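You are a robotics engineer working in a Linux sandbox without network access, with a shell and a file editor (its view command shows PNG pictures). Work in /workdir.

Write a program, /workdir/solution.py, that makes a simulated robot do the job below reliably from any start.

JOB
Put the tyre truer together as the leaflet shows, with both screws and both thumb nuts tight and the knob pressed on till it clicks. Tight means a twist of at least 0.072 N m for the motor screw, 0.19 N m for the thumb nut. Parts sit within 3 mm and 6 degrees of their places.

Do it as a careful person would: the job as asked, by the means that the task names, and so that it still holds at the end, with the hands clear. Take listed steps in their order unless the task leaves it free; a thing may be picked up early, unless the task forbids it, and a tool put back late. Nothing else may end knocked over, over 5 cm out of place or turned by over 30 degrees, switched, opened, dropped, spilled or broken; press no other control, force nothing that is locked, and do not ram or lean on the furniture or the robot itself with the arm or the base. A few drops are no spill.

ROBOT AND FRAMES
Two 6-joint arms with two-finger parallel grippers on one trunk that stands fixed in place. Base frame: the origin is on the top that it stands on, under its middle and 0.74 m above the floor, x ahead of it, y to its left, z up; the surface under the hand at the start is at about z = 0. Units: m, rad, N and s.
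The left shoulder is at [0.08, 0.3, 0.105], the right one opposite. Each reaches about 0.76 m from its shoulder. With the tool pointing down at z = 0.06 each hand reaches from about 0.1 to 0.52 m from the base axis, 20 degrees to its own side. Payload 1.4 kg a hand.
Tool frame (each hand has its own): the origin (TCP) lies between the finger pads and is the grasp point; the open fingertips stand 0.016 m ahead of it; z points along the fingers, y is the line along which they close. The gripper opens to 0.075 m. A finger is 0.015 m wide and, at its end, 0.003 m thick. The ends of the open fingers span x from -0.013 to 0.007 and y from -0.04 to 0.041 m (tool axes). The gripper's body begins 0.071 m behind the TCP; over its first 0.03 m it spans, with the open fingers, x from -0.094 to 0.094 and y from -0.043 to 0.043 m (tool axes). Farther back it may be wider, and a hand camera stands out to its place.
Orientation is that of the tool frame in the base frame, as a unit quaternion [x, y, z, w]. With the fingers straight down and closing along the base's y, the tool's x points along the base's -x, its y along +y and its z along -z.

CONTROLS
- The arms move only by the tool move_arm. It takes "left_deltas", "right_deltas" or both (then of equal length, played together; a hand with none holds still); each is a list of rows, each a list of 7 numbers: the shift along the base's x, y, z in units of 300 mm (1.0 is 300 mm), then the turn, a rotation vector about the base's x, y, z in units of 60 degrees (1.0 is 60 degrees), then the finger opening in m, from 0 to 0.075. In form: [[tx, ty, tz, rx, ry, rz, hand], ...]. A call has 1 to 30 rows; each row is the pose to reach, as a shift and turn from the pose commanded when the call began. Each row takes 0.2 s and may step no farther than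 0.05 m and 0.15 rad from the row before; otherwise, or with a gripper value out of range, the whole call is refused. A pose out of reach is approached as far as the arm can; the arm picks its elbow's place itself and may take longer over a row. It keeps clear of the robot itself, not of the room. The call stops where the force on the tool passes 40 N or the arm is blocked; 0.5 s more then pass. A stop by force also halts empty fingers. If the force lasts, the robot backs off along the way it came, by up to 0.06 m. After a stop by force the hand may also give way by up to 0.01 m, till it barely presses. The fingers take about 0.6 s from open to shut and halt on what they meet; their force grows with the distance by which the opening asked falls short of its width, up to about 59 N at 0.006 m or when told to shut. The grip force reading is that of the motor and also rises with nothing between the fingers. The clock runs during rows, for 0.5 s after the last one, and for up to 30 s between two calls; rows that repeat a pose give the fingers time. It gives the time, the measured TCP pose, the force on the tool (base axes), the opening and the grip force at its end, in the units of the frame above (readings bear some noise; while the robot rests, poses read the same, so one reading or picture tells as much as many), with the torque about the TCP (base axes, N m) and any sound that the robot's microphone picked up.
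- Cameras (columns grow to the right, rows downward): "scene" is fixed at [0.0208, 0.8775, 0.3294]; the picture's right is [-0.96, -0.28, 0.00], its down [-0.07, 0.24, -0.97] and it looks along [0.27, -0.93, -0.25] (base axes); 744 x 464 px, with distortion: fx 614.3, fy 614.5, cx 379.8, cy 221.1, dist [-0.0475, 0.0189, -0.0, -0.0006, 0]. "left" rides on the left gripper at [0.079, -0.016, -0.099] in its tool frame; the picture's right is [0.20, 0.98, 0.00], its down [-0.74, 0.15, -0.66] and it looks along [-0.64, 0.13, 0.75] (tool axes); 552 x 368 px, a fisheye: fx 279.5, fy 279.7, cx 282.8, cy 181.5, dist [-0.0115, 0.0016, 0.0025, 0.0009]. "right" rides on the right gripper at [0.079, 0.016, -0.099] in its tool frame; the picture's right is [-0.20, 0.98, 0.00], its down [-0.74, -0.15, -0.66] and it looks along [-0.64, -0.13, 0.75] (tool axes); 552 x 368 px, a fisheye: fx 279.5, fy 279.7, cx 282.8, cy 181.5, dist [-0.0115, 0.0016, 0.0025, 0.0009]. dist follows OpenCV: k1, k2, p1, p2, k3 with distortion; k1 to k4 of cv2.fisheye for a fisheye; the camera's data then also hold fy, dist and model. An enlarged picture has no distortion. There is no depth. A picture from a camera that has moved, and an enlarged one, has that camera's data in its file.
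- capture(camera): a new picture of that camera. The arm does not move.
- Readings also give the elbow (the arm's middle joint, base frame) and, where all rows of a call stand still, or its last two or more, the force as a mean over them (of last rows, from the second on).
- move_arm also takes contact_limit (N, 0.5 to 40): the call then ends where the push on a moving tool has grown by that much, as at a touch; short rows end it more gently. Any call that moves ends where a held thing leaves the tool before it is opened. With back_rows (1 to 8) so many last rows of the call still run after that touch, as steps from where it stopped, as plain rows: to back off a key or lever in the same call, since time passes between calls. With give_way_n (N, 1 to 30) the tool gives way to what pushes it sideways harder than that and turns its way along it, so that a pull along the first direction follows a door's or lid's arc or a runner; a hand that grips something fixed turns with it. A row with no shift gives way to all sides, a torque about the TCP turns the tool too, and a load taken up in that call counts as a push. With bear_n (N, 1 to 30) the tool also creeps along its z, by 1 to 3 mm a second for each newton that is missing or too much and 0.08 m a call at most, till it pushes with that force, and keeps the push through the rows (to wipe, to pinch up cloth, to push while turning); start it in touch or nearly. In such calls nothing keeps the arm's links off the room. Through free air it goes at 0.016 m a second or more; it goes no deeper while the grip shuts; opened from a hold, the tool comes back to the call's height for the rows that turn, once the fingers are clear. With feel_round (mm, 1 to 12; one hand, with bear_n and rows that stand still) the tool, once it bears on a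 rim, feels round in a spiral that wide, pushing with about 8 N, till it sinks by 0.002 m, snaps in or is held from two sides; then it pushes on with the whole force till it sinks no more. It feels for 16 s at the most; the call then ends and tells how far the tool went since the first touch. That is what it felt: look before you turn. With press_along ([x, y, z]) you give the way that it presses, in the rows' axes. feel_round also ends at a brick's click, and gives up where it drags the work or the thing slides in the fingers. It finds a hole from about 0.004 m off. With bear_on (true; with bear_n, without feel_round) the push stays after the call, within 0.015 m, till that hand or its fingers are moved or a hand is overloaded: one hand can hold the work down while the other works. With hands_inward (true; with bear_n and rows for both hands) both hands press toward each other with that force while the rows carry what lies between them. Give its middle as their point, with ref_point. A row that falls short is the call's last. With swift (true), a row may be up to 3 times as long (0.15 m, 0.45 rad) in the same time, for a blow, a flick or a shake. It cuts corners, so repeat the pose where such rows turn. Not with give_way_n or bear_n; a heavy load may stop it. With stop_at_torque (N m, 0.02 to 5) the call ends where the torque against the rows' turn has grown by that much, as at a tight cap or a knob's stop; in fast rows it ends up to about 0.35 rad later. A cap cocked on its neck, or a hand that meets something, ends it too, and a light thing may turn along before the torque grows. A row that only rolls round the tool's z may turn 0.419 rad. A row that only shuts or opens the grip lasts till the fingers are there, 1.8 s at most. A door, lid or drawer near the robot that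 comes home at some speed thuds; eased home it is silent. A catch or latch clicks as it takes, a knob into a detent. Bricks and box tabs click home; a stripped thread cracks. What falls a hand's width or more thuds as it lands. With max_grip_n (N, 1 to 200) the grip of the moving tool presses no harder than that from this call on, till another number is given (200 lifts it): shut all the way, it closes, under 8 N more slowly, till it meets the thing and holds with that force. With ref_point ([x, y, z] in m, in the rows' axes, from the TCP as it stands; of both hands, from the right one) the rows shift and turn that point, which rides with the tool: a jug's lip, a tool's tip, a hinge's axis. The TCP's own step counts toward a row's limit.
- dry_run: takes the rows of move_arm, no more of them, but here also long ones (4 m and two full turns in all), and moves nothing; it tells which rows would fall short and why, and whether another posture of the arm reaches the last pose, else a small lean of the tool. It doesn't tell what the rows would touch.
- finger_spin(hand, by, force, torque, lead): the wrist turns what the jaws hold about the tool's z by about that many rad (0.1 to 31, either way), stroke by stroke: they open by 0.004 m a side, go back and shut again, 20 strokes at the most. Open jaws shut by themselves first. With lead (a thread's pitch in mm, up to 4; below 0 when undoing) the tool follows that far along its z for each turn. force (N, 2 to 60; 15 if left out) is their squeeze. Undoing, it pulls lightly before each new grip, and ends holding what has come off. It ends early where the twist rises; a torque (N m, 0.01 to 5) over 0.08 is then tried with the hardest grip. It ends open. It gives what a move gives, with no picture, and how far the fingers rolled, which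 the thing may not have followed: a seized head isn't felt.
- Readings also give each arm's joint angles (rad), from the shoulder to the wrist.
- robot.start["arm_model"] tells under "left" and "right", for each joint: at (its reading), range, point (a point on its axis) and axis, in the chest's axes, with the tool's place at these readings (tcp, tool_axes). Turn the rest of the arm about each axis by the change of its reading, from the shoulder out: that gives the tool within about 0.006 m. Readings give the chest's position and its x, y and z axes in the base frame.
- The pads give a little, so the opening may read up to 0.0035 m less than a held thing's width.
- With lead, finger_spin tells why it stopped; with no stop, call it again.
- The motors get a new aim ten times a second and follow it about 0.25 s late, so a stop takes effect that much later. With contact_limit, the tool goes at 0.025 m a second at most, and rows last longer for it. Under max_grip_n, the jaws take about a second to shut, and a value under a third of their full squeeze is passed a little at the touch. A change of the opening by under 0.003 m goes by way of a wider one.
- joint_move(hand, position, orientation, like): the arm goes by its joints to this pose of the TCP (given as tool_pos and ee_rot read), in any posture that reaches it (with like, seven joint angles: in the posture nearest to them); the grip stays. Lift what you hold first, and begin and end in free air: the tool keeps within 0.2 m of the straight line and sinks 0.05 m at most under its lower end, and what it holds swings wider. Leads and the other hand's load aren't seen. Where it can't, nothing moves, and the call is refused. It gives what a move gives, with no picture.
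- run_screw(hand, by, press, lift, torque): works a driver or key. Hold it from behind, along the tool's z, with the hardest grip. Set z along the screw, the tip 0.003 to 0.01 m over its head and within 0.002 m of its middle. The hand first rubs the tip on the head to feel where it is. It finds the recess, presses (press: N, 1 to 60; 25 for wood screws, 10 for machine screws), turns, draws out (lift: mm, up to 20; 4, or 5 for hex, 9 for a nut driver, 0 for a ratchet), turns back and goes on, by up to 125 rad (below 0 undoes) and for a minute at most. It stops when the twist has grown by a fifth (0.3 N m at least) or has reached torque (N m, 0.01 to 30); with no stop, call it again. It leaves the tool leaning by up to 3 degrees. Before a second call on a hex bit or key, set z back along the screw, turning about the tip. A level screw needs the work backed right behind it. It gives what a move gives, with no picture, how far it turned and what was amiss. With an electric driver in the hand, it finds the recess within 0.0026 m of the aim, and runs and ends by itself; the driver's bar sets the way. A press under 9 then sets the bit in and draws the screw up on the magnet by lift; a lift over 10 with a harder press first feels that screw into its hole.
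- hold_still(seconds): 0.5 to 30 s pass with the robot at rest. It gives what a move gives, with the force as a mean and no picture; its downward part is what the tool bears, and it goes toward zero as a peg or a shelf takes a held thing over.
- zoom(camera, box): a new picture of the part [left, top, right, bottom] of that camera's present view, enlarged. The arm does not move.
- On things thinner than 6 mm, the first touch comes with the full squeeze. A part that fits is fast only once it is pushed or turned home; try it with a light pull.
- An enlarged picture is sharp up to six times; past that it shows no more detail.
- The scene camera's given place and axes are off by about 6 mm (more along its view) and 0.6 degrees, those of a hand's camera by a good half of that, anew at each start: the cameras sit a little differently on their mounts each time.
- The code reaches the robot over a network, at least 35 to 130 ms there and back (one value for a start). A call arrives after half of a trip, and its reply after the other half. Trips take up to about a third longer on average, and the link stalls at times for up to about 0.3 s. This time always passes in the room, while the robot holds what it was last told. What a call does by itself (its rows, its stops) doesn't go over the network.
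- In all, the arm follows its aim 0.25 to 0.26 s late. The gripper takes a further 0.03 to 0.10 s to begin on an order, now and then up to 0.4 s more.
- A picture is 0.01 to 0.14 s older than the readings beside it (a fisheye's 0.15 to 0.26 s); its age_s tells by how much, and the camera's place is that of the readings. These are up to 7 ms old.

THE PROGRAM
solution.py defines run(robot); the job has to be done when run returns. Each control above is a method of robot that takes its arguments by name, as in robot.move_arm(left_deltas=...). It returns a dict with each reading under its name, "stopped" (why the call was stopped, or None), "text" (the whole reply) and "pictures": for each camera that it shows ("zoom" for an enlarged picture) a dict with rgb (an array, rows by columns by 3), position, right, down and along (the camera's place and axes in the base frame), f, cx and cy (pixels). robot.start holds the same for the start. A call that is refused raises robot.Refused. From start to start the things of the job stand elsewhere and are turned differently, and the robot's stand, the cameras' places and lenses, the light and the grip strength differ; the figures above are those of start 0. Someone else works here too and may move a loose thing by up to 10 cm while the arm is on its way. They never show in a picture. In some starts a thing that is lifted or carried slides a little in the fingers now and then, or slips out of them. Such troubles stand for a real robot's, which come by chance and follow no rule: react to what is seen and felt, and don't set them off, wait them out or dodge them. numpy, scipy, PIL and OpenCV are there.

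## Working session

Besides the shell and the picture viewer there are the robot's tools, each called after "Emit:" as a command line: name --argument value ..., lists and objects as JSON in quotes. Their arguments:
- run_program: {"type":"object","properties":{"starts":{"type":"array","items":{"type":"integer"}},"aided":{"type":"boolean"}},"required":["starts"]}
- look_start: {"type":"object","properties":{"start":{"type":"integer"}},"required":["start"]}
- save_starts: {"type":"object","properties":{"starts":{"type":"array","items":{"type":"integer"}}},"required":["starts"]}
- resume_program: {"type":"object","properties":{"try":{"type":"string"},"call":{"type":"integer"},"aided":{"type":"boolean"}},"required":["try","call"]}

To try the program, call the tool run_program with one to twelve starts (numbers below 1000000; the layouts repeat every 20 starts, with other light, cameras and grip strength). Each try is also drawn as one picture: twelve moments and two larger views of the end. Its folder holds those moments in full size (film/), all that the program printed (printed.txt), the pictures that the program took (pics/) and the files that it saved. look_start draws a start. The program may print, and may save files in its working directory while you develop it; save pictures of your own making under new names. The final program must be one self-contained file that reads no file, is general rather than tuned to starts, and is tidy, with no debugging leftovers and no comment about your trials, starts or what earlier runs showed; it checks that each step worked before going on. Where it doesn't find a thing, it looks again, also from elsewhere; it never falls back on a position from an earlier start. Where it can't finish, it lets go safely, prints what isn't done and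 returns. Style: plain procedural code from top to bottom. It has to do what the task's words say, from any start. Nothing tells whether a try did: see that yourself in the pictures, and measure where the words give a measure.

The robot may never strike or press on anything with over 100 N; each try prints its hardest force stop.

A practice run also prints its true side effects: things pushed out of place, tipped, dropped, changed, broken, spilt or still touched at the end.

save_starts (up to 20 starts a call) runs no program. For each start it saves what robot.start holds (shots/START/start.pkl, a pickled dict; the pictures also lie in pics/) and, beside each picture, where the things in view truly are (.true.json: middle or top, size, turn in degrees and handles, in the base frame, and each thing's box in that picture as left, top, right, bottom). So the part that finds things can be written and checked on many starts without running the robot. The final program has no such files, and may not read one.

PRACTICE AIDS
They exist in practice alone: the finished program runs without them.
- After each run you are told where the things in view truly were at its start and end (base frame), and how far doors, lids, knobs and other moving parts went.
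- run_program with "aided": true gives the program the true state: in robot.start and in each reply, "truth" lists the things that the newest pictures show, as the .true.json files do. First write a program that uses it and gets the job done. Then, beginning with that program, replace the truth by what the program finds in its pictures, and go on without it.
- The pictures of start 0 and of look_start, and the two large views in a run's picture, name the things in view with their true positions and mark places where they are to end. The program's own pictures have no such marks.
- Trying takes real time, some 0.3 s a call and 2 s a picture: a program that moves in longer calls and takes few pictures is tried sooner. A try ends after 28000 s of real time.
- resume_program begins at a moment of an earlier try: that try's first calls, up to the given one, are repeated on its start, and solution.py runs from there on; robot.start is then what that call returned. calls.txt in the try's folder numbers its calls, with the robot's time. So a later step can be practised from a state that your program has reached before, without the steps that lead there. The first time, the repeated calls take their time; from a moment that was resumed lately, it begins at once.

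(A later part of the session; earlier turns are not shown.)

```bash
cd /workdir; cat mod/d_parts.py mod/e_find.py
```

```text
# ---------------------------------------------------------------- the kit (mm; each part stands on z = 0)

def mirrored(make):
    return [solid for s in (-1, 1) for solid in make(s)]


def dowel(at):
    return [rod(2, at, 16, 25, 2.5, look='metal'), rod(2, at, 25, 27, 2.5, 1.3, 'metal')]


def post(s):
    y = sorted((21 * s, 31 * s))
    return [box(-18.8, 6, *y, 16, 39.7, 'red'), box(-18.8, -13.3, *y, 39.7, 46, 'red'), box(-8.5, 6, *y, 39.7, 46, 'red'),
            rod(2, (-1, 26 * s), 46, 73.2, 2.5, look='metal'), rod(2, (-1, 26 * s), 73.2, 74, 2.5, 2.15, 'metal')]


def wheel(s):
    return [rod(0, (0, 15.8), *sorted((31.5 * s, 36 * s)), 4.3, look='metal'),
            rod(0, (0, 15.8), *sorted((36 * s, 47 * s)), 11.3, look='dark')]


MODEL = {
    'bed': [box(-66, 66, -82, 82, 0, 16, 'metal'), box(20, 59, 36, 78, 16, 35.5, 'dark'),
            rod(2, (39, 57), 35.5, 44, 3, look='metal'), rod(2, (39, 57), 44, 46, 3, 1.8, 'metal'),
            hole((52, -18), 16, 2.3), hole((52, -58), 16, 2.3), *mirrored(post),
            *dowel((20, -62)), *dowel((52, -38)), *dowel((-36, 38)), *dowel((-36, -38))],
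    'knob': [rod(2, (0, 0), 0, 16, 11, look='metal')],
    'motor': [box(-32, 32, -41.3, 8, 0, 4.5, 'red'), *[hole(at, 4.5, 2.7) for at in ((-20, 0), (0, 0), (20, 0), (24, -32))],
              box(-28, 6, -37.5, -20.5, 4.5, 17.6, 'red'), rod(0, (-29, 26), -41.3, -34.8, 17.6, look='metal'),
              rod(0, (-29, 26), -30, -22, 14.1, look='metal'), rod(0, (-29, 26), -22, -2, 14.2, look='yellow'),
              rod(0, (-29, 26), -2, 6, 14.1, look='metal'), rod(0, (-29, 26), 6, 12, 13.4, look='dark')],
    'screw': [rod(2, (0, 0), 0, 1, 1.5, 2.5, 'vague'), rod(2, (0, 0), 1, 10.8, 2.55, look='metal'),
              rod(2, (0, 0), 10.8, 13.8, 4.5, look='metal'), rod(2, (0, 0), 13.8, 15, 4.5, 3.63, 'metal'),
              hole((0, 0), 15, 2.88)],
    'spindle': [rod(0, (0, 15.8), -3.2, 3.2, 15.8, look='metal'), rod(0, (0, 15.8), -31.5, 31.5, 2, look='metal'),
                *mirrored(wheel)],
    'clamp': [box(-35, 35, -12.5, 12.5, 12.1, 18.7, 'red'), box(-32, -20, -12, 12, 0, 12.1, 'red'),
              box(20, 32, -12, 12, 0, 12.1, 'red'), hole((-26, 5.5), 18.7, 2.8), hole((26, 5.5), 18.7, 2.8)],
    'nut': [rod(2, (0, 0), 0, 4, 6, look='vague'), rod(2, (0, 0), 4, 14.2, 12.3, look='brass'), hole((0, 0), 14.2, 2.5)],
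    'block': [box(-54, 54, -9.4, 9.4, 0, 37.5, 'dark'), box(-54, -30, -0.4, 13.7, 12, 38.3, 'orange'),
              box(30, 54, -0.4, 13.7, 12, 38.3, 'orange')],
}
# A point on the axis of each round part, and that axis.
ROUND = {'knob': ((0, 0, 0), UP), 'screw': ((0, 0, 0), UP), 'nut': ((0, 0, 0), UP), 'spindle': ((0, 0, 15.8 * MM), (1, 0, 0))}
# How a part lies when it has fallen over.
FALLEN = {'screw': ry(1.37), 'nut': ry(0.56)}
BOARD = np.array([0.165, 0.43])
# On and round the board: the screwdriver in its stand, three holders, the leaflet and the walls.
FIXTURES = [box(-2.5, 42.5, 267.5, 312.5, 0, 33), rod(2, (19, 294), 33, 97, 20), box(-82, -58, 121, 189, 0, 5),
            box(67, 83, -221, -213, 0, 24), box(67, 83, -177, -169, 0, 24),
            hull([(x, y, z) for y in (-250, 250) for x, z in ((170, -6), (363, 260), (400, -6))]),
            box(-400, 500, -700, -590, -6, 900), box(370, 500, -700, 700, -6, 900)]
# The robot's own feet and mast, in the base frame.
FEET = [rod(2, (30, 0), 0, 70, 52), rod(2, (30, 0), 70, 500, 25), *mirrored(lambda s: [
    box(20, 100, 300 * s - 102, 300 * s + 102, 0, 8), rod(2, (60, 300 * s), 0, 60, 45), rod(2, (60, 300 * s), 60, 170, 68)])]


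def rests(kind):
    return [np.eye(3), FALLEN[kind]] if kind in FALLEN else [np.eye(3)]


def on_bed(x, y, z, degrees=-90):
    return pose(rz(np.radians(degrees)), np.array([x, y, z]) * MM)


# The leaflet's steps: each part with its seat on the bed.
STEPS = [('knob', on_bed(39, 57, 36.2)), ('motor', on_bed(52, -38, 16)), ('screw', on_bed(52, -18, 10)),
         ('screw', on_bed(52, -58, 10)), ('spindle', on_bed(-10.9, 0, 25.9)), ('clamp', on_bed(-6.5, 0, 47.8)),
         ('nut', on_bed(-1, 26, 67)), ('nut', on_bed(-1, -26, 67)), ('block', on_bed(-37.7, 0, 16))]


# ---------------------------------------------------------------- finding the parts

# Log of red over green, of blue over green and of brightness, each against the mat's; then their spreads.
LOOKS = {'mat': (0.02, 0.01, -0.05, 0.09, 0.05, 0.45), 'wood': (0.69, -0.05, 0.05, 0.055, 0.05, 0.4),
         'metal': (0.48, 0.19, 0.15, 0.08, 0.07, 0.45), 'dark': (0.44, 0.21, -0.95, 0.14, 0.08, 0.4),
         'brass': (0.6, -0.27, -0.05, 0.07, 0.08, 0.6), 'yellow': (0.65, -0.65, 0.25, 0.08, 0.15, 0.4),
         'orange': (0.88, -0.29, -0.1, 0.06, 0.07, 0.4), 'red': (1.55, 0.1, -0.9, 0.25, 0.12, 0.7)}
SHADES = [*LOOKS, 'other', 'covered']
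ALIKE = [{'metal', 'dark'}, {'brass', 'yellow'}, {'brass', 'metal'}]
BODY = [box(-94, 9, -62, 62, -108, -55), box(-94, -25, -50, 50, -170, -108)]


def credit(expected, seen):
    """What a pixel says for a spot of a part; 'mat' stands for the ground round it."""
    if seen in ('mat', 'wood'):
        return 1.0 if expected == 'mat' else -1.0
    return 0.0 if seen == 'covered' else 1.0 if seen == expected else 0.3 if {seen, expected} in ALIKE else -0.3


CREDIT = np.array([[credit(expected, seen) for seen in SHADES] for expected in SHADES], np.float32)


def own_hand(pic):
    """Where the picture shows its own gripper."""
    img = np.zeros(pic['rgb'].shape[:2], np.uint8)
    paint(img, pic, pic['fingers'] + BODY, tool_of(pic), 1, 0.003)
    return img > 0


def shades(pic):
    """Each pixel's place in SHADES."""
    if 'shades' not in pic:
        f, covered = np.log(cv2.GaussianBlur(pic['rgb'].astype(np.float32), (0, 0), 0.6) + 6), own_hand(pic)
        green = (mat_mask(pic) > 0) & ~covered
        if green.sum() > 3000 or 'green' not in arms[pic['hand']]:
            arms[pic['hand']]['green'] = np.median(f[green | ~green.any()][::7], 0)
        f -= arms[pic['hand']]['green']
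        channels, least = (f[..., 0] - f[..., 1], f[..., 2] - f[..., 1], f[..., 1]), np.full(covered.shape, 14, np.float32)
        pic['shades'] = np.full(covered.shape, SHADES.index('other'), np.uint8)
        for i, look in enumerate(LOOKS.values()):
            d = sum(((c - mean) / spread) ** 2 for c, mean, spread in zip(channels, look[:3], look[3:]))
            pic['shades'][d < least], least = i, np.minimum(d, least)
        covered[[0, -1]] = covered[:, [0, -1]] = True
        pic['shades'][covered] = SHADES.index('covered')
    return pic['shades']


def board_centre(pics):
    """The crossing of the grid about which the board's outline holds the most mat."""
    corner, size = np.array([-0.1, -0.85]), (90, 170)
    votes = sum(top_view(p, ((mat_mask(p) - 0.3) * ~own_hand(p)).astype(np.float32), p['T'], corner, size, 0.01) for p in pics)
    spots = corner + 0.01 * np.stack(np.indices(size), -1)
    centres = mat['origin'] + GRID * np.array([(i, j) for i in range(3, 12) for j in range(-6, 7)])
    return max(centres, key=lambda c: np.clip(votes, -0.5, 1)[(np.abs(spots - c) < BOARD - 0.005).all(-1)].sum())


def off_board(P):
    return (np.abs(P[..., :2] - world['board'][:2, 3]) - BOARD).max(-1)


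def ground(P):
    return MAT_Z if world['board'] is None else np.where(off_board(P) < 0, MAT_Z, 0.0)


def assembly():
    return MODEL['bed'] + [solid for kind, at in world['fitted'] for solid in moved(MODEL[kind], at)]


def model_of(kind):
    return assembly() if kind == 'bed' else MODEL[kind]


def scene(without=None):
    """Everything that is known to stand about, as models with their poses."""
    m = mat['errors'][-3:]
    fixed = [(FEET, pose(rz(m[2]), [m[0], m[1], 0])), (FIXTURES, world['board']), (assembly(), world['bed'])]
    loose = [(MODEL[part['kind']], part['pose']) for part in world['loose'] if part is not without]
    return [(model, O) for model, O in fixed + loose if O is not None]


def standing(model, R):
    """The model turned by R, with its middle over the origin and its lowest point at z = 0."""
    P = span(model) @ R.T
    return pose(R, -np.r_[(P.min(0) + P.max(0))[:2] / 2, P[:, 2].min()])


def template(model, rest):
    """Spots on the top of a resting model and round it, the look of each, and their spacing."""
    P = apply(rest, span(model))
    cell = np.sqrt(np.prod(np.ptp(P[:, :2], axis=0)) / 110)
    half = (P[:, :2].max(0) / cell).astype(int) + 4
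    spots = (np.stack(np.indices(2 * half + 1), -1) - half).reshape(-1, 2) * cell
    eye = np.array([0, 0, 3.0])
    D = np.c_[spots, np.zeros(len(spots))] - eye
    depth = np.array([entry(s, apply(inv(rest), eye), D @ rest[:3, :3], -0.3 * MM) for s in model])
    hit = np.isfinite(depth.min(0))
    top = eye + D[hit] * depth.min(0)[hit, None]
    looks = [model[i]['look'] for i in depth.argmin(0)[hit]]
    apart = norm(spots[:, None] - top[:, :2])
    ring = np.nonzero(np.abs(apart.min(1) - 1.5 * MM - 1.5 * cell) < 0.5 * cell)[0]
    P = np.vstack([top, np.c_[spots[ring], top[apart[ring].argmin(1), 2]]])
    return P, np.array([SHADES.index(look if look in LOOKS else 'other') for look in looks + ['mat'] * len(ring)]), cell


def view_weight(pic, P):
    """How well the picture shows these places from above."""
    v = pic['T'][:3, 3] - P
    steep = v[..., 2] / norm(v)
    shown = inside(pic, project(pic, apply(inv(pic['T']), P)), 0) & (steep > 0.45)
    return shown * steep ** 3 * np.minimum(pic['f'] / norm(v) / 1200, 2)


def agreement(views, P, table, R, places):
    """Mean credit of the spots P, turned by R, at each of many places."""
    total, seen = np.zeros(len(places)), np.full(len(places), 0.05 * len(P))
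    for pic, shade in views:
        w = view_weight(pic, places)
        k = np.nonzero(w)[0]
        if len(k):
            C = inv(pic['T']).astype(np.float32)
            Q = apply(C, places[k]).astype(np.float32)[:, None] + (P @ (C[:3, :3] @ R).T).astype(np.float32)
            scale = np.float32(pic['f']) / np.maximum(Q[..., 2], np.float32(MM))
            u, v = [np.clip(Q[..., i] * scale + np.float32(c + 0.5), 0, shade.shape[1 - i] - 1).astype(np.int32)
                    for i, c in enumerate((pic['cx'], pic['cy']))]
            found = shade[v, u]
            total[k] += w[k] * table[np.arange(len(P)), found].sum(1)
            shown = (found != SHADES.index('covered')).mean(1)
            seen[k] += w[k] * len(P) * np.sqrt(shown)
    return total / seen


def uncovered(pics, others):
    """The pictures' shades, without the things that are known already."""
    views = [(pic, shades(pic).copy()) for pic in pics]
    for pic, shade in views:
        for model, O in others:
            paint(shade, pic, model, O, SHADES.index('covered'), 0.002)
    return views


def lattice(low, high, step):
    return np.stack(np.meshgrid(*[np.arange(a, b + 1e-9, step) for a, b in zip(low, high)]), -1).reshape(-1, 2)


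def guesses(model, rest, views, low, high, count):
    """The likeliest poses of a model that rests in this way within an area."""
    P, looks, cell = template(model, rest)
    table, step = CREDIT[looks], max(cell, 0.002)
    is_round = all(s['kind'] == 'hole' or (s['kind'] == 'rod' and s['axis'] == 2) for s in model) and abs(rest[2, 2]) > 0.9
    places = lattice(low, high, step)
    places = np.c_[places, ground(places)]
    middle = P[norm(P[:, :2]).argmin()][None]
    places = places[agreement(views, middle, np.where(CREDIT[:1] > 0, -1, CREDIT[:1] < 0), np.eye(3), places) > 0.2]
    yaws = np.zeros(1) if is_round else np.arange(30) * np.pi / 15
    if not len(places):
        return []
    score, found = np.array([agreement(views, P[::2], table[::2], rz(yaw), places) for yaw in yaws]), []
    while len(found) < count and score.max() > 0.05:
        i, k = np.unravel_index(score.argmax(), score.shape)
        score[np.ix_(np.cos(yaws - yaws[i]) > 0.5, norm(places - places[k]) < 4 * step)] = -1
        near = lattice(places[k, :2] - step, places[k, :2] + step, step / 3)
        near, turns = np.c_[near, ground(near)], yaws[i] + (yaws[:1] if is_round else np.linspace(-0.15, 0.15, 7))
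        fine = np.array([agreement(views, P, table, rz(yaw), near) for yaw in turns])
        i, k = np.unravel_index(fine.argmax(), fine.shape)
        found.append((fine.max(), pose(rz(turns[i]), near[k]) @ rest))
    return found


def shell(model, gap=0.003):
    """Points all over a model's surface."""
    P = []
    for solid in [s for s in model if s['kind'] in ('box', 'rod')]:
        C = corners(solid)
        if solid['kind'] == 'box':
            steps = [np.linspace(a, b, int((b - a) / gap) + 2) for a, b in zip(solid['lo'], solid['hi'])]
            Q = np.stack(np.meshgrid(*steps), -1).reshape(-1, 3)
            P.append(Q[distance(solid, Q) > -1e-6])
        else:
            P += [C[:16] + u * (C[16:] - C[:16]) for u in np.linspace(0, 1, int(np.ptp(solid['a']) / gap) + 2)]
            P += [(end + end.mean(0)) / 2 for end in (C[:16], C[16:])]
    return np.vstack(P)


def grounded(model, O):
    """The pose moved up or down until the model touches the ground."""
    P = apply(O, shell(model))
    return shifted(O, UP * (ground(P) - P[:, 2]).max())


def obstacles(others):
    """The solids of these things, and the bounds of each in the outer axes."""
    solids = [(solid, inv(O), apply(O, corners(solid))) for model, O in others for solid in model if len(corners(solid))]
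    return [s[:2] for s in solids], np.array([s[2].min(0) for s in solids]), np.array([s[2].max(0) for s in solids])


def room(P, near, most=0.02):
    """The least distance from the points to the obstacles, where that is under most."""
    solids, low, high = near
    apart = np.maximum(low - P.max(0), P.min(0) - high).max(1)
    for i in np.argsort(apart):
        if apart[i] < most:
            most = min(most, distance(solids[i][0], apply(solids[i][1], P)).min())
    return most


def lies_flat(kind, O, others):
    """Whether nothing can be holding the part aslant: no board's edge and no other thing."""
    P = apply(O, shell(MODEL[kind]))
    edge = off_board(P)
    return kind != 'spindle' and (edge.max() < -0.002 or edge.min() > 0.002) and room(P, obstacles(others)) > 0.003


def best_views(pics, p, count):
    """Copies of the pictures that show a place best."""
    def worth(pic):
        u, v = np.clip(project(pic, apply(inv(pic['T']), p)), 0, np.array(pic['rgb'].shape[1::-1]) - 1).astype(int)
        return view_weight(pic, p) * (shades(pic)[v, u] != SHADES.index('covered'))
    return [dict(pic) for pic in sorted(pics, key=worth)[::-1][:count] if worth(pic) > 0]


def untwisted(kind, O, like):
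    """A round part's pose, turned about its own axis to lie nearest to another."""
    if kind not in ROUND:
        return O
    axis = O[:3, :3] @ ROUND[kind][1]
    return swung(O, apply(O, ROUND[kind][0]), axis * (offset(like, O)[3:] @ axis))


def refit_bed(pics, O, others):
    """The bed's pose from its edges where it is only roughly known, and the share of them that fit."""
    tries = [nudge(O, np.r_[d, 0, 0, 0, a])
             for d in lattice([-0.015] * 2, [0.015] * 2, 0.0015) for a in np.linspace(-0.1, 0.1, 11)]
    O = search_edges(pics, assembly(), tries, others, 3 * MM, 1.5)
    return fit_edges(pics, assembly(), O, [0.004, 0.004, 0, 0, 0, 0.05], np.geomspace(3, 0.4, 9), others, 2 * MM)


def refit(kind, pics, O, others, either_way=True):
    """A lying part's pose from its edges, and the share of them that fit."""
    if kind == 'bed':
        return refit_bed(pics, O, others)
    model = MODEL[kind]
    gap = np.ptp(span(model), axis=0).max() / 40
    reaches, spread = np.geomspace(1.5 + 2.5 * gap / MM, 0.5, 15 if gap > MM else 6), [0.004, 0.004, 0, 0, 0, 0.15]
    if gap < MM:
        O = search_edges(pics, model, [shifted(O, [*d, 0]) for d in lattice([-0.004] * 2, [0.004] * 2, 0.0004)], others, gap, 0.3)
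        reaches, spread[5] = reaches[2:], spread[5] * (abs(O[2, 2]) < 0.7)
    starts = [O, swung(O, apply(O, span(model).mean(0)), UP * np.pi)][:1 + (kind == 'clamp' and either_way)]
    if not lies_flat(kind, O, others):
        spread, middle = [0.004, 0.004, 0.002, 0.1, 0.1, spread[5]], apply(O, span(model).mean(0))
        leans = np.arange(0, 0.75 if gap < MM else 0.3, 0.14) if abs(off_board(middle)) < 20 * gap and tilt(O) < 0.03 else [0]
        starts = [grounded(model, swung(T, middle, [0, -a, 0])) if a else T for T in starts for a in leans]
    found, share = max((fit_edges(pics, model, T, spread, reaches, others, gap) for T in starts), key=lambda fit: fit[1])
    return untwisted(kind, found, O), share


def find(kind, R, pics, low, high, others):
    """The pose of a part that rests as R turns it within an area, and how sure that is."""
    model, views, best = model_of(kind), uncovered(pics, others), (None, 0.0)
    found = guesses(model, standing(model, R), views, low, high, 4)
    for score, O in [g for g in found if g[0] > max(found, key=lambda g: g[0])[0] - 0.15]:
        O, share = refit(kind, best_views(pics, apply(O, span(model).mean(0)), 4), O, others)
        if room(apply(O, shell(model)), obstacles(others)) > -0.003:
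            best = max(best, (O, (score + share) / 2), key=lambda b: b[1])
    return best
```

```bash
cd /workdir; cat mod/f_plan.py mod/g_move.py
```

```text
# ---------------------------------------------------------------- choosing grasps

LEANS = (0, 0.15, -0.15, 0.3, -0.3, 0.45, 0.6)
ALL_ROUND = np.arange(24) * np.pi / 12
ALONG, ACROSS = (0, np.pi), (np.pi / 2, -np.pi / 2)


def pinch(at, yaw, lean, depth, aside=0.0):
    """Tool pose in a part's axes at which the fingertips reach depth past the point at (all in mm)."""
    return hand_pose(np.array(at) * MM, yaw, lean, yaw) @ pose(p=np.array([-aside, 0, depth - 15.5]) * MM)


def grasp(width, at, depth, yaws, leans, cost=0.0, aside=0.0, use='fit'):
    """Tool poses that the part's symmetry makes one and the same grasp.

    use: to 'fit' the part, to 'raise' it when it has fallen over, or to 'shift' it as it lies.
    """
    poses = [pinch(at, yaw, lean, depth, aside) for yaw in yaws for lean in leans]
    return dict(width=width * MM, cost=cost, use=use, poses=poses)


def end_to_end(yaw):
    """The grasp of a fallen screw between its head and its tip."""
    G = pose(FALLEN['screw'].T) @ pinch(FALLEN['screw'] @ [0, 0, 7.5], yaw, 0, 1.7)
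    return dict(width=15.5 * MM, cost=1.5, use='shift', poses=[pose(rz(roll)) @ G for roll in ALL_ROUND])


GRASPS = {
    'knob': [grasp(22, (0, 0, 11), 5, ALL_ROUND, [lean]) for lean in LEANS],
    'motor': [grasp(53.3, (-14.65, -29, 26), 5.6, [yaw], [lean]) for yaw in ACROSS for lean in LEANS]
    + [grasp(28, (-12, -29, 26), 5, [yaw], [lean], 0.5) for yaw in ALONG for lean in LEANS],
    'screw': [grasp(9, (0, 0, 12.3), 3.3, ALL_ROUND, [lean]) for lean in LEANS]
    + [grasp(9, (0, 0, 12.3), 1.4, ALL_ROUND, [lean], 0, -3 * np.sign(lean), 'raise') for lean in (0.74, 0.8, -0.58, -0.64)]
    + [grasp(9, (0, 0, 12.3), 2.2, ALL_ROUND, [lean], 0, 0, 'shift') for lean in (1.37, -1.37)]
    + [grasp(9, (0, 0, 12.3), 1.6, ALL_ROUND, [lean], 0, 2.5, 'shift') for lean in (-1.05, 1.69)]
    + [grasp(9, (0, 0, 12.3), 1.4, ALL_ROUND, [lean], 0.5, 3, 'shift') for lean in (-0.85, 1.89)]
    + [end_to_end(yaw) for yaw in ACROSS],
    'spindle': [grasp(6.4, (0, 0, 15.8), -5, ACROSS, LEANS)]
    + [grasp(31.6, (0, 0, 15.8), 4, ALONG, [lean], 1.0) for lean in LEANS],
    'clamp': [grasp(25, (x, 0, 15.4), 3, [yaw], [lean], abs(x) / 60) for x in (0, -12, 12) for yaw in ALONG for lean in LEANS],
    'nut': [grasp(24.6, (0, 0, 10), 4, ALL_ROUND, [lean]) for lean in LEANS]
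    + [grasp(24.6, (0, 0, 10), 3, ALL_ROUND, [lean], 0, 0, 'raise') for lean in (0.75, 0.45, -0.45, -0.6)],
    'block': [grasp(18.8, (x, 0, 35.5), 3, [yaw], [lean], abs(x) / 60) for x in (0, -15, 15) for yaw in ALONG for lean in LEANS],
}
# Heights over a part's seat (mm) at which it meets its pins and at which it is let go, and how far the jaws open then.
FIT = {'knob': (9.8, 0, 10), 'motor': (11, 0, 10), 'screw': (10.8, 5.7, 5), 'spindle': (8.6, 0, 8), 'clamp': (26.2, 4.2, 6),
       'nut': (7, 5.7, 12), 'block': (11, 5, 3)}


def finger_points(stations, gap):
    """Points on the outside of the finger on the side of +y, closed."""
    z, *sizes = np.array(FINGER[::-1]).T
    P = []
    for level in stations:
        x0, x1, thick = [np.interp(level, z, size) for size in sizes]
        P += [(x, y, level) for x in np.linspace(x0, x1, int((x1 - x0) / gap) + 2) for y in (0, thick)]
    return np.array(P) * MM


FINGER_POINTS = [finger_points(np.linspace(16.5, -9, 11), 2.5), finger_points(np.linspace(-14, -50, 8), 6)]
# The gripper's body, the wrist, and the camera on its stalk.
BODY_POINTS = [shell([box(-94, 9, -45, 45, -101, -55)], 0.012), shell([rod(2, (-44, 0), -250, -101, 48)], 0.03),
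               shell([box(9, 98, -36, 36, -135, -82)], 0.015)]


def hand_points(opening):
    return [np.vstack([(P + [0, opening / 2, 0]) * [1, s, 1] for s in (-1, 1)]) for P in FINGER_POINTS] + BODY_POINTS


def clearance(clouds, T, near, most=0.008):
    """The least distance to the obstacles and the least height over the ground of points that ride on the tool."""
    height = np.inf
    for P in [apply(T, cloud) for cloud in clouds]:
        most, height = room(P, near, most), min(height, (P[:, 2] - ground(P)).min())
    return most, height


def effort(hand, T, opening, lift, near):
    """How awkward it is to work at the pose T and up to lift over it; inf where that can't be done."""
    free = spare(hand, T)
    free = min(free, spare(hand, shifted(T, UP * lift + 0.003 * outward(hand, T)))) if free > 0.04 else free
    if free < 0.04:
        return np.inf
    clouds = hand_points(opening)
    clear, height = clearance(clouds, T, near)
    if clear < 0.7 * MM or height < MM:
        return np.inf
    clear = min(clear, clearance(clouds[:2], shifted(T, UP * 0.012), near)[0], clearance(clouds[1:], T, near)[1])
    return (3 * (1 - clear / 0.008) ** 2 + max(0, 1 - free / 0.2) ** 2 + 2 * np.arccos(min(-T[2, 2], 1)) ** 2
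            + (norm(T[:2, 3] - shoulder(hand)[:2]) / 0.52) ** 6)


def in_sight(hand, T, kind, O):
    """Whether the hand's camera, with the tool at T, sees most of the top of a part at O past the things on the bed."""
    P = span(MODEL[kind])
    top = apply(O, P[P[:, 2] > P[:, 2].max() - 0.1 * MM])
    return hidden(assembly(), world['bed'], (T @ arms[hand]['mount'])[:3, 3], top, 2 * MM).mean() < 0.3


def grasp_effort(hand, kind, O, G, opening, lift, near):
    cost = effort(hand, O @ G, opening, lift, near)
    return cost + (cost < np.inf and kind == 'screw' and not in_sight(hand, O @ G, kind, O))


def ways(kind, *uses):
    return [(hand, i) for hand in SIDE for i, entry in enumerate(GRASPS[kind]) if entry['use'] in uses]


def options(kind, O, slack, lift, near, among):
    """For each hand and grasp that can hold the part at O: the least effort, its tool pose in the part's axes, the opening."""
    found = {}
    for hand, i in among:
        entry = GRASPS[kind][i]
        for extra, cost in slack:
            opening, cost = min(entry['width'] + extra, OPEN), cost + entry['cost'] + world['failed'].count((kind, hand, i))
            best = min([(grasp_effort(hand, kind, O, G, opening, lift, near) + cost, G, opening) for G in entry['poses']],
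                       key=lambda option: option[0])
            if best[0] < found.get((hand, i), [np.inf])[0]:
                found[hand, i] = best
            if best[0] < 1.5:
                break
    return found


TO_TAKE = ((0.016, 0), (0.011, 0.3), (0.007, 1.0))


def resting_places(kind, R, yaws, near):
    """Poses on the mat with room for a part that is turned by R and then by the yaws: a list for each of a few spots."""
    rest, centre = standing(MODEL[kind], R), world['board'][:2, 3]
    P = apply(rest, shell(MODEL[kind], 0.008))
    slim, radius = np.abs(P[:, :2]).max(0).min() + 0.008, norm(P[:, :2]).max()
    spots = [(room(np.array([[*p, MAT_Z + 0.003]]), near, radius + 0.045), *p)
             for p in lattice(centre - BOARD + slim, centre + BOARD - slim, 0.0125)]
    chosen = []
    for _, x, y in sorted((abs(x - 0.27) + 0.3 * abs(y) - 6 * clear, x, y) for clear, x, y in spots if clear > slim):
        if len(chosen) < 7 and all(np.hypot(x - p[0], y - p[1]) > 0.08 for p in chosen):
            chosen.append((x, y))
            poses = [pose(rz(yaw), [x, y, MAT_Z]) @ rest for yaw in yaws]
            yield [S for S in poses if room(apply(S, P), near) > 0.008 and off_board(apply(S, P)).max() < -0.003]


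def handiest(found):
    return dict(sorted(found.items(), key=lambda item: item[1][0])[:8])


def by_way_of_mat(kind, R, takes, onward, near):
    """The best route that puts a part down, turned by R, where one of the onward grasps can take it; a cost comes first."""
    best, floor = (np.inf,), min(t[0] for t in takes.values()) + 2 * min(p[0] for p in onward.values())
    yaws = [0] if kind in ('knob', 'screw', 'nut') and R[2, 2] == 1 else ALL_ROUND[::2]
    for places in resting_places(kind, R, yaws, near):
        for S in places:
            again = options(kind, S, TO_TAKE[:1], 0.025, near, onward)
            downs = options(kind, S, TO_TAKE[1:2], 0.025, near, takes) if again else {}
            for key in downs:
                cost = takes[key][0] + downs[key][0] + min(again[k][0] + 2 * onward[k][0] for k in again)
                if cost < best[0]:
                    best = cost, *key, takes[key], downs[key], S
        if best[0] < floor + 1.5:
            break
    return best


def plan(part, seat):
    """The next carry toward a seat: the hand, its grasp, how it takes the part, how it lets go, and where if not there."""
    kind, O, near = part['kind'], part['pose'], obstacles(scene(part))
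    mouth, release, slack = np.array(FIT[kind]) * MM
    takes = options(kind, O, TO_TAKE, 0.025, near, ways(kind, 'fit', *['raise'] * int(tilt(O) > 0.3)))
    puts = options(kind, shifted(seat, UP * release), [(slack, 0)], mouth - release + 0.012, near, ways(kind, 'fit'))
    routes = [(takes[key][0] + 2 * puts[key][0], *key, takes[key], puts[key], None) for key in takes if key in puts]
    best, detour = min(routes, key=lambda route: route[0], default=(np.inf,)), 5 if kind == 'screw' else 1.5
    if takes and puts and best[0] > min(t[0] for t in takes.values()) + 2 * min(p[0] for p in puts.values()) + detour + 0.5:
        route = by_way_of_mat(kind, np.eye(3), handiest(takes), handiest(puts), near)
        best = route if route[0] + detour < best[0] else best
    if best[0] == np.inf and kind in FALLEN and tilt(O) > 1:
        takes = options(kind, O, TO_TAKE, 0.014, near, ways(kind, 'shift'))
        if takes:
            best = by_way_of_mat(kind, FALLEN[kind], takes, dict.fromkeys(ways(kind, 'raise'), (0.5,)), near)
    if best[0] == np.inf:
        raise Trouble(f'no hand can bring the {kind} to its place')
    return best[1:]


# Turning by strokes: the height on the seated part down to which the fingers reach, how far aside on the pads its axis
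# lies, the opening and the lift for going back (all in mm), and the leans to choose from.
STROKE = {'screw': (11, 2, 13.5, 9, (0.1, 0.18, 0.26)), 'nut': (5, -3, 40, 0, (0, 0.1, 0.2, 0.3, 0.4))}


def plan_strokes(kind, seat, near):
    """The hand, the tool's pose in the seat's axes at the start of a clockwise stroke, and the stroke's angle."""
    level, aside, opening, lift, leans = STROKE[kind]
    shut, wide = hand_points(GRASPS[kind][0]['width']), hand_points(opening * MM)
    headroom, step, best = UP * (lift + FIT[kind][1]) * MM, np.pi / 24, (0, None)
    for hand in SIDE:
        for lean in leans:
            G = pinch((0, 0, 0), 0, lean, 1, aside)
            G = shifted(G, UP * (level * MM - apply(G, shut[0])[:, 2].min()))
            poses = [shifted(seat @ pose(rz(-i * step)) @ G, UP * 0.002) for i in range(48)]
            passes = [min(spare(hand, T), spare(hand, shifted(T, headroom + 0.003 * outward(hand, T)))) > 0.05
                      and min(clearance(shut, T, near)[0], clearance(wide, shifted(T, UP * lift * MM), near)[0]) > 0.5 * MM
                      for T in poses] * 2
            ends = [ok and clearance(wide, T, near, 0.0015)[0] for ok, T in zip(passes, poses)] * 2
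            sees = [ok and in_sight(hand, T, kind, seat) for ok, T in zip(passes, poses)] * 2
            for first, n in [(first, n) for first in range(48) for n in range(4, 27)]:
                worth = n * (1 - 0.6 * lean) * max(sees[first], 0.9 * sees[first + n]) * (1 + 120 * ends[first])
                if worth > best[0] and min(ends[first], ends[first + n]) > 0 and all(passes[first:first + n]):
                    best = worth, (hand, pose(rz(-first * step)) @ G, n * step)
    return best[1]


# ---------------------------------------------------------------- getting about

def raised(hand, T, z):
    """T lifted to the height z and tipped outward as little as the arm needs."""
    tries = (pose(turn(-lean * sideways(hand, T)) @ T[:3, :3], [*T[:2, 3], z]) for lean in np.arange(0, 1.2, 0.03))
    best = (-np.inf, T)
    for lifted in tries:
        best = max(best, (spare(hand, lifted), lifted), key=lambda b: b[0])
        if best[0] > 0.03:
            break
    if best[0] < -0.03:
        raise Trouble('a pose is out of reach')
    return best[1]


def column(hand, T, z):
    """Poses straight up from T to the height z."""
    n = int(max(z - T[2, 3], 0) / 0.015 + 0.9)
    return [T] + [raised(hand, T, T[2, 3] + (z - T[2, 3]) * (i + 1) / n) for i in range(n)]


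def past_shoulder(hand, T):
    """T moved outward as far as it takes for the hand's camera to pass its own shoulder."""
    camera = (T @ arms[hand]['mount'])[:3, 3]
    return shifted(T, outward(hand, T) * max(0.125 - norm((camera - shoulder(hand))[:2]), 0))


def bulk(hand, jaws):
    """Points on the hand and on what it holds, in the tool's axes."""
    load = arms[hand]['load']
    if load:
        return hand_points(load['width']) + [apply(load['held'], shell(MODEL[load['part']['kind']]))]
    return hand_points(jaws)


def surroundings(hand):
    load = arms[hand]['load']
    return obstacles(scene(load['part'] if load else None))


def travel(hand, B, jaws=None, least=0.0):
    """Go up as far as the things on the way ask for, across by the joints, and down to the true pose B."""
    arm, A = arms[hand], tool_pose(hand)
    clouds, near = bulk(hand, max(arm['jaws'], jaws or 0)), surroundings(hand)
    if norm((A - B)[:2, 3]) > 0.04:
        least = max(least, 0.06 + max(T[2, 3] - apply(T, np.vstack(clouds))[:, 2].min() for T in (A, B)))
    for z in [*np.arange(max(min(A[2, 3], B[2, 3]), least), 0.18, 0.015), 0.18]:
        rise, fall = column(hand, A, z), column(hand, B, z)[::-1]
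        a, b = read_angles(hand) if len(rise) == 1 else angles_for(hand, rise[-1]), angles_for(hand, fall[0])
        n = int(max(np.abs(b - a).max() / 0.1, norm(offset(rise[-1], fall[0])[:3]) / 0.035)) + 1
        across = [true_pose(hand, c)[0] for c in np.linspace(a, b, n + 1)[1:-1]]
        across = [past_shoulder(hand, T if T[2, 3] > z else raised(hand, T, z)) for T in across]
        if all(min(clearance(clouds, T, near, 0.015)) > 0.014 for T in [rise[-1], *across, fall[0]]):
            break
    arm['lead'] = np.zeros(6)
    first = [command(hand, T) for T in rise[1:]]
    if jaws is not None and first and not arm['load']:
        glide(hand, first)
        first = []
    done = glide(hand, first + [command(hand, T) for T in across + fall + fall[-1:]], jaws)
    say('  travel', hand, 'z', round(z, 3), 'to', B[:3, 3] * 1e3, 't', link['reply']['t'])  # dev
    check_load(hand)
    if not done:
        raise Trouble('the arm was stopped on its way')


def holds(hand, width):
    return -0.004 < reading(hand, 'finger_gap') - width < 0.003


def check_load(hand):
    """Make sure that the fingers still hold what they took."""
    load, gap = arms[hand]['load'], float(reading(hand, 'finger_gap'))
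    if load and not holds(hand, load['width']):
        say('GAP', reading(hand, 'finger_gap'), tool_pose(hand)[:3, 3] * 1e3)  # dev
        arms[hand]['load'] = dict(load, width=gap + MM) if gap > 0.002 else None
        raise Trouble(f"the {load['part']['kind']} slipped in the fingers")


def leaning(hand, x, y, z, yaw):
    """The most upright pose at a place, mirrored for the right hand and kept over the board."""
    y = min(y, 0.46 if world['board'] is None else 0.41 + world['board'][1, 3] * SIDE[hand])
    return raised(hand, hand_pose([x, y * SIDE[hand], z], yaw * SIDE[hand]), z)


def park(hand):
    if not arms[hand]['parked']:
        travel(hand, leaning(hand, 0.25, 0.42, 0.17, 0.5))
        arms[hand]['parked'] = True


def use(hand):
    park('left' if hand == 'right' else 'right')


def hover_over(hand, T, jaws=None):
    """Travel to the lowest pose over T that is well clear of everything, and choose the side to come in from."""
    use(hand)
    clouds, near = bulk(hand, jaws), surroundings(hand)
    lift = next(h for h in np.arange(0.012, 0.2, 0.004)
                if h > 0.07 or min(clearance(clouds, shifted(T, UP * h), near, 0.01)) > 0.009)
    aside = 0.004 * sideways(hand, T)
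    arms[hand]['side'] = max((1, -1), key=lambda s: clearance(clouds, shifted(T, s * aside + UP * 0.012), near)[0])
    above = raised(hand, T, T[2, 3] + lift)
    travel(hand, above, jaws)
    return above


def come_down(hand, T, lift):
    """Come down to a true pose, always from the same side, so that the joints' play is taken up alike each time."""
    goal, now, s = command(hand, T), arms[hand]['aim'], arms[hand]['side']
    top, sidestep = shifted(goal, UP * lift), s * np.r_[0.005 * sideways(hand, T), 0, 0, 0.03]
    if now[2, 3] < top[2, 3]:
        up = [shifted(now, UP * (top[2, 3] - now[2, 3]))] * 2
    else:
        up = [pose(top[:3, :3], np.r_[top[:2, 3], now[2, 3]])]
    heights = [*np.arange(lift, 0.011, -0.004), *np.arange(min(lift, 0.01), 0.0005, -0.002), 0, 0]
    stops = up + [nudge(top, sidestep * u) for u in (1, 1, 0.5)] + [shifted(goal, UP * z) for z in heights]
    done = glide(hand, stops, step=0.02)
    check_load(hand)
    return done


def correct(hand, T, gain):
    """Learn from how far the tool has come to rest from T."""
    arm, error = arms[hand], offset(T, tool_pose(hand))
    limit = np.repeat([0.009, 0.05], 3)
    arm['lead'] = np.clip(arm['lead'] + gain * error, -limit, limit)
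    return error


def line_up(hand, T, lift=0.008):
    arrived = come_down(hand, T, lift)
    fix(hand)
    say('    line up', offset(T, tool_pose(hand)) * 1e3)  # dev
    correct(hand, T, 0.85 * arrived)
```

```bash
cd /workdir; cat mod/h_work.py | head -330
```

```text
# ---------------------------------------------------------------- looking for things

COUNT = {'motor': 1, 'block': 1, 'spindle': 1, 'clamp': 1, 'knob': 1, 'nut': 2, 'screw': 2}
# Where the left hand looks from (x, y, yaw); the right hand's are mirrored.
VIEWS = [(0.33, 0.24, -0.5), (0.44, 0.26, -0.1), (0.37, 0.35, 1.25), (0.36, 0.49, 1.3), (0.25, 0.4, 1.35), (0.28, 0.26, -1.38),
         (0.24, 0.24, -1.8), (0.24, 0.12, -1.63), (0.22, 0.02, -2.45), (0.34, 0.02, -1.7), (0.42, 0.08, -0.61)]
SURE = 0.56


def tour(hand, views, z, measure_tips=False):
    """Wide pictures from a row of places."""
    pics, tips = [], []
    for i, (x, y, yaw) in enumerate(views):
        try:
            travel(hand, leaning(hand, x, y, z, yaw), OPEN, z - 0.02)
        except Trouble:
            continue
        pics.append(fix(hand))
        keep(pics[-1], f'{hand}{i}')  # dev
        if measure_tips and i % 3 == 0:
            tips.append(fingertip_offset(hand))
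    if tips:
        arms[hand]['mount'] = shifted(arms[hand]['mount'], -np.median(tips, 0))
        say('tips', np.array(tips) * 1e3)  # dev
        solve_errors()
    park(hand)
    if sum(pic['fixed'] for pic in pics) < 3:
        raise Trouble('the mat was not found')
    return [pic for pic in pics if pic['fixed']]


def first_look():
    """Measure both arms on the mat's grid, and the board's place on it."""
    for hand in SIDE:
        glide(hand, [command(hand, T) for T in column(hand, tool_pose(hand), 0.16)])
    left = tour('left', VIEWS, 0.17, True)
    world['board'] = pose(p=[*board_centre(left), MAT_Z])
    right = tour('right', VIEWS, 0.17, True)
    slip = np.r_[board_centre(left) - board_centre(right), 0]
    say('slip', slip)  # dev
    for pic in right:
        pic['T'] = shifted(pic['T'], slip)
    for taken in mat['fixes']:
        taken['camera'] = shifted(taken['camera'], slip * (taken['hand'] == 'right'))
    for _ in range(3):
        solve_errors()
    return left + right


def work_area():
    x, y = world['board'][:2, 3]
    return np.array([0.06, max(y - 0.45, -0.6)]), np.array([x + 0.17, min(y + 0.45, 0.6)])


def spot_things(pics, least, fallen):
    """Add to the world what the pictures show of the things that are not known yet; True once all are."""
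    if world['bed'] is None:
        O, sure = find('bed', np.eye(3), pics, *work_area(), scene())
        say('found bed', round(sure, 2), O is not None and O[:3, 3] * 1e3)  # dev
        if sure < least - 0.08:
            return False
        world['bed'] = O
    for kind in COUNT:
        while missing(kind):
            O, sure = max((find(kind, R, pics, *work_area(), scene()) for R in rests(kind)[:1 + fallen]),
                          key=lambda found: found[1])
            say('found', kind, round(sure, 2), O is not None and (O[:3, 3] * 1e3, round(np.degrees(heading(O))), round(np.degrees(tilt(O)))))  # dev
            if sure < least:
                break
            world['loose'].append(dict(kind=kind, pose=O))
    return not any(map(missing, COUNT))


def missing(kind):
    return COUNT[kind] - sum(part['kind'] == kind for part in world['loose']) - sum(k == kind for k, _ in world['fitted'])


def search_all(pics, fallen=False):
    """Find the bed and every part, looking again from other places as long as any is missing."""
    for shift in ((0.02, 0.04, 0.2), (-0.03, -0.03, -0.2)):
        if spot_things(pics, SURE, fallen) or spot_things(pics, SURE, True):
            return
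        for hand in SIDE:
            use(hand)
            pics = pics[-33:] + tour(hand, np.array(VIEWS) + shift, 0.15)
    spot_things(pics, SURE - 0.1, True)
    if world['bed'] is None:
        raise Trouble('the bed was not found')


def middle_of(kind, O):
    """The middle of a part at a pose, and its radius."""
    P = span(MODEL[kind])
    middle = (P.min(0) + P.max(0)) / 2
    return apply(O, middle), norm(P - middle).max()


def close_up(hand, kind, O):
    """A wide picture and an enlarged one of where a part is expected."""
    middle, radius = middle_of(kind, O)
    return [fix(hand), look_at(hand, middle, 1.1 * radius + 0.012)]


def follow_bed(pics, others, reach=3):
    """Bring the bed's pose up to date."""
    spread, reaches = [0.003, 0.003, 0, 0, 0, 0.03], np.geomspace(reach, 0.4, 6)
    O, share = fit_edges(pics, assembly(), world['bed'], spread, reaches, others, 1.5 * MM)
    if share < 0.5:
        say('bed share', share)  # dev
        O, share = max((O, share), refit_bed(pics, world['bed'], others), key=lambda fit: fit[1])
    if share < 0.4:
        raise Trouble('the bed is not where it was')
    say('      bed', offset(O, world['bed'])[[0, 1, 5]] * 1e3, round(share, 2))  # dev
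    world['bed'] = O


# ---------------------------------------------------------------- taking and putting

def look_again(hand, part, any_way=False):
    """Bring a lying part's pose up to date; False if it is turned otherwise than it was."""
    kind, old, others = part['kind'], part['pose'], scene(part)
    pics, middle = close_up(hand, kind, old), middle_of(kind, old)[0][:2]
    O, share = refit(kind, pics[1:], old, others, any_way)
    for R in rests(kind) if any_way and kind in FALLEN else ():
        guess = find(kind, R, pics[1:], middle - 0.012, middle + 0.012, others)[0]
        other, better = (O, share) if guess is None else refit(kind, pics[1:], guess, others)
        if better > share + 0.08:
            O, share = other, better
    say('    look', kind, offset(O, old) * 1e3, round(share, 2), pics[0]['fixed'])  # dev
    keep(pics[1], 'look', (MODEL[kind], O))  # dev
    if share < 0.45:
        raise Trouble(f'the {kind} is not where it was')
    part['pose'] = O
    return norm(offset(O, old)[3:]) < 0.2


def look_in_hand(pic, load):
    """Bring a held part's pose in the tool's axes up to date; False if it is in view and yet not found."""
    model, gap = MODEL[load['part']['kind']], middle_of(load['part']['kind'], load['held'])[1] / 25
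    own, others = [dict(pic, T=arms[pic['hand']]['mount'])], [(assembly(), inv(tool_of(pic)) @ world['bed'])]
    shown, whole = [len(seen_edges(own[0], model, load['held'], things, gap)[0]) for things in (others, [])]
    if shown < 0.7 * whole:
        say('      hidden in hand', shown, whole)  # dev
        return True
    spread, reaches = [0.002, 0.001, 0.0005, 0.02, 0.05, 0.02], (2.5, 1.8, 1.3, 1, 0.7, 0.5, 0.4)
    held, share = fit_edges(own, model, load['held'], spread, reaches, others, gap, load['anchor'])
    if share < 0.6:
        step = np.clip(0.75 * gap, 0.6 * MM, 1.5 * MM)
        tries = [swung(shifted(load['held'], np.array([x, 0, z]) * step), np.array([0, 0, 0.012]), [0, pitch, 0])
                 for x in range(-8, 9) for z in range(-3, 14) for pitch in np.linspace(-0.4, 0.4, 21)]
        slid = search_edges(own, model, tries, others, gap, 0.6 * step / MM)
        slid, better = fit_edges(own, model, slid, np.add(spread, [0, 0, step, 0, 0, 0]), reaches[2:], others, gap)
        say('      slid?', offset(slid, load['held']) * 1e3, round(share, 2), round(better, 2))  # dev
        if better > max(share + 0.12, 0.55):
            held, share, load['anchor'] = slid, better, slid
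    say('      in hand', offset(held, load['anchor']) * 1e3, round(share, 2))  # dev
    keep(pic, 'hand', (model, tool_of(pic) @ held))  # dev
    if share > 0.42:
        load['held'] = held
    return share > 0.42


def take(hand, part, width, G, opening):
    """Grip a lying part with the tool at G in its axes; False if it lies otherwise than planned for."""
    kind = part['kind']
    hover_over(hand, part['pose'] @ G, opening)
    if not look_again(hand, part, True):
        return False
    top = apply(part['pose'], span(MODEL[kind]))[:, 2].max()
    lift = np.clip(top + 0.003 - apply(part['pose'] @ G, [0, 0, 0.0155])[2], 0.008, 0.016)
    line_up(hand, shifted(part['pose'] @ G, UP * (lift + 0.003)))
    for attempt in range(5):
        come_down(hand, part['pose'] @ G, lift)
        if not look_again(hand, part):
            return False
        error = correct(hand, part['pose'] @ G, 0.7)
        say('    at grasp', error * 1e3)  # dev
        if norm(error[:2]) < 0.0011 + 0.0004 * attempt and abs(error[2]) < 0.0014 + 0.0003 * attempt:
            break
    else:
        raise Trouble(f'the fingers did not get round the {kind}')
    set_jaws(hand, 0, 5, max_grip_n=200)
    say('  gripped', kind, reading(hand, 'finger_gap') * 1e3, reading(hand, 'finger_force'))  # dev
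    if not holds(hand, width):
        set_jaws(hand, opening)
        raise Trouble(f'the fingers did not grip the {kind}')
    pics = close_up(hand, kind, part['pose'])
    held = nudge(np.eye(4), offset(inv(tool_pose(hand)) @ part['pose'] @ G, np.eye(4)) * [1, 0, 1, 0, 1, 0]) @ inv(G)
    load = dict(part=part, width=width, held=held, anchor=held)
    if not look_in_hand(pics[1], load):
        set_jaws(hand, opening)
        raise Trouble(f'the {kind} does not sit well in the fingers')
    arms[hand]['load'] = dict(load, anchor=load['held'])
    return True


def let_go(hand, slack):
    arm = arms[hand]
    load, arm['load'] = arm['load'], None
    load['part']['pose'] = tool_pose(hand) @ load['held']
    set_jaws(hand, load['width'] + slack)
    glide(hand, [shifted(arm['aim'], UP * 0.012)])


def set_down(hand, S):
    """Put the held part on the mat at the pose S."""
    load = arms[hand]['load']
    kind = load['part']['kind']
    hover_over(hand, S @ inv(load['held']))
    look_in_hand(close_up(hand, kind, tool_pose(hand) @ load['held'])[1], load)
    T = S @ inv(load['held'])
    line_up(hand, shifted(T, UP * 0.007))
    for press in (0.002, 0.004, 0.007):
        come_down(hand, shifted(T, -UP * press), 0.01)
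        fix(hand)
        say('    set down', offset(T, tool_pose(hand)) * 1e3, reading(hand, 'force'))  # dev
        if tool_pose(hand)[2, 3] < T[2, 3] + 0.0007:
            break
    let_go(hand, 0.011)
    load['part']['pose'] = grounded(MODEL[kind], pose(S[:3, :3], load['part']['pose'][:3, 3]))


def study(hand, load):
    """Measure the bed and the held part afresh; the part's pose and the enlarged picture."""
    kind = load['part']['kind']
    pics = close_up(hand, kind, tool_pose(hand) @ load['held'])
    if not look_in_hand(pics[1], load):
        raise Trouble(f'the {kind} has moved in the fingers')
    follow_bed(pics, [(MODEL[kind], tool_pose(hand) @ load['held'])])
    return tool_pose(hand) @ load['held'], pics[1]


def clicked():
    return 'snap' in link['heard'] or 'click' in link['heard']


def put_in(hand, at):
    """Bring the held part on to its pins, or into its hole, and push it down to where it is let go."""
    arm = arms[hand]
    load, kind = arm['load'], arm['load']['part']['kind']
    mouth, release, slack = np.array(FIT[kind]) * MM
    dip = min(0.006, mouth - release + 0.002)

    def tool_at(height):
        return shifted(world['bed'] @ at, UP * height) @ inv(load['held'])

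    above = hover_over(hand, tool_at(mouth))
    link['heard'] = ''
    study(hand, load)
    if above[2, 3] > tool_at(mouth + 0.02)[2, 3]:
        line_up(hand, raised(hand, tool_at(mouth), above[2, 3] - 0.008))
    for _ in range(2):
        line_up(hand, tool_at(mouth + 0.005))
    study(hand, load)
    bed, usual = world['bed'], arm['lead'].copy()
    for attempt in range(24):
        seek = 0.0004 * np.sqrt(max(attempt - 3, 0)) * rz(2.4 * attempt)[:, 0]
        come_down(hand, shifted(tool_at(mouth - dip), seek), dip + 0.007)
        O, pic = study(hand, load)
        rim = shifted(world['bed'] @ at, UP * mouth)
        say('    try', attempt, offset(O, rim) * 1e3, 'F', reading(hand, 'force'))  # dev
        if O[2, 3] < rim[2, 3] - min(0.002, 0.6 * (mouth - release)):
            break
        if norm(offset(world['bed'], bed)[:3]) > 0.003 or O[2, 3] > rim[2, 3] + 0.008:
            raise Trouble(f'the {kind} has met something on its way in')
        if O[2, 3] > rim[2, 3] + 0.001 and attempt % 3 == 0:
            arm['lead'][2] = max(arm['lead'][2] - 0.002, -0.006)
        elif O[2, 3] > rim[2, 3] + 0.001:
            ray = O[:3, 3] - pic['T'][:3, 3]
            O = shifted(O, ray * (rim[2, 3] - O[2, 3]) / ray[2])
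            load['held'] = load['anchor'] = inv(tool_pose(hand)) @ O
        arm['lead'] += offset(shifted(rim, seek), O) * [0.7, 0.7, 0, 0.5, 0.5, 0.5]
        arm['lead'][:2] = np.clip(arm['lead'][:2], usual[:2] - 0.006, usual[:2] + 0.006)
    else:
        raise Trouble(f'the {kind} would not go in')
    for press in (0.002, 0.005, 0.009, 0.014):
        goal = arm['aim'].copy()
        goal[2, 3] = command(hand, tool_at(release - press))[2, 3]
        glide(hand, [goal, goal], step=0.003)
        check_load(hand)
        O, _ = study(hand, load)
        height = (O - world['bed'] @ at)[2, 3]
        say('    pushed', press, height * 1e3, 'F', reading(hand, 'force'))  # dev
        if clicked() if kind == 'knob' else height < release + 0.001 or kind in STROKE:
            break
    glide(hand, [shifted(arm['aim'], UP * (press - 0.002))] * 2)
    let_go(hand, slack)


def find_on_pins(pic, kind, at, low, high):
    """A part's pose between two heights over its seat and the share of its edges that fit; off centre only if need be."""
    model, seat, others = MODEL[kind], world['bed'] @ at, [(assembly(), world['bed'])]
    gap, free, fits = middle_of(kind, at)[1] / 25, 0.0 if kind in STROKE else 0.05, []
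    spread, reaches = [0.0003, 0.0003, 0.003, free, free, free / 5], (1.5, 1, 0.7, 0.5, 0.4)[2 * (free == 0):]
    for aside, doubt in ((0, 0.0), (0.0016, 0.1)):
        tries = [shifted(seat, [*xy, z])
                 for xy in lattice([-aside] * 2, [aside] * 2, 0.0004) for z in np.arange(low, high, 0.0003)]
        O, share = fit_edges([pic], model, search_edges([pic], model, tries, others, gap), spread, reaches, others, gap)
        fits.append((O, share - doubt))
        if share > 0.7:
            break
    return max(fits, key=lambda fit: fit[1])


def height_over_seat(hand, part, at, low, high):
    """Measure how far a part on its pins stands over its seat, at the corner that is farthest off."""
    kind, model = part['kind'], MODEL[part['kind']]
    O = shifted(world['bed'] @ at, UP * (low + high) / 2)
    pics = close_up(hand, kind, O)
    follow_bed(pics, [(model, O)], 2)
    O, share = find_on_pins(pics[1], kind, at, low, high)
    keep(pics[1], 'seat', (MODEL[kind], O))  # dev
    say('    over seat', offset(O, world['bed'] @ at) * 1e3, round(share, 2))  # dev
    if share < 0.42:
        world['placed'] = None
        raise Trouble(f'the {kind} is not on its pins')
    part['pose'], world['released'] = O, part
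    return (apply(O, span(model)) - apply(world['bed'] @ at, span(model)))[:, 2].max()


# ---------------------------------------------------------------- turning screws and nuts

# For running a part down: the squeeze (N) and the twist (N m) that ends a stroke. For drawing it tight: the angle of
# a step, the twist that it needs, and by how much the steps' noisy readings must exceed that in sum.
TWIST = {'screw': (55, 0.1, 0.1, 0.08, 0.25), 'nut': (30, 0.15, 0.035, 0.2, 0.45)}


def twist(hand):
```

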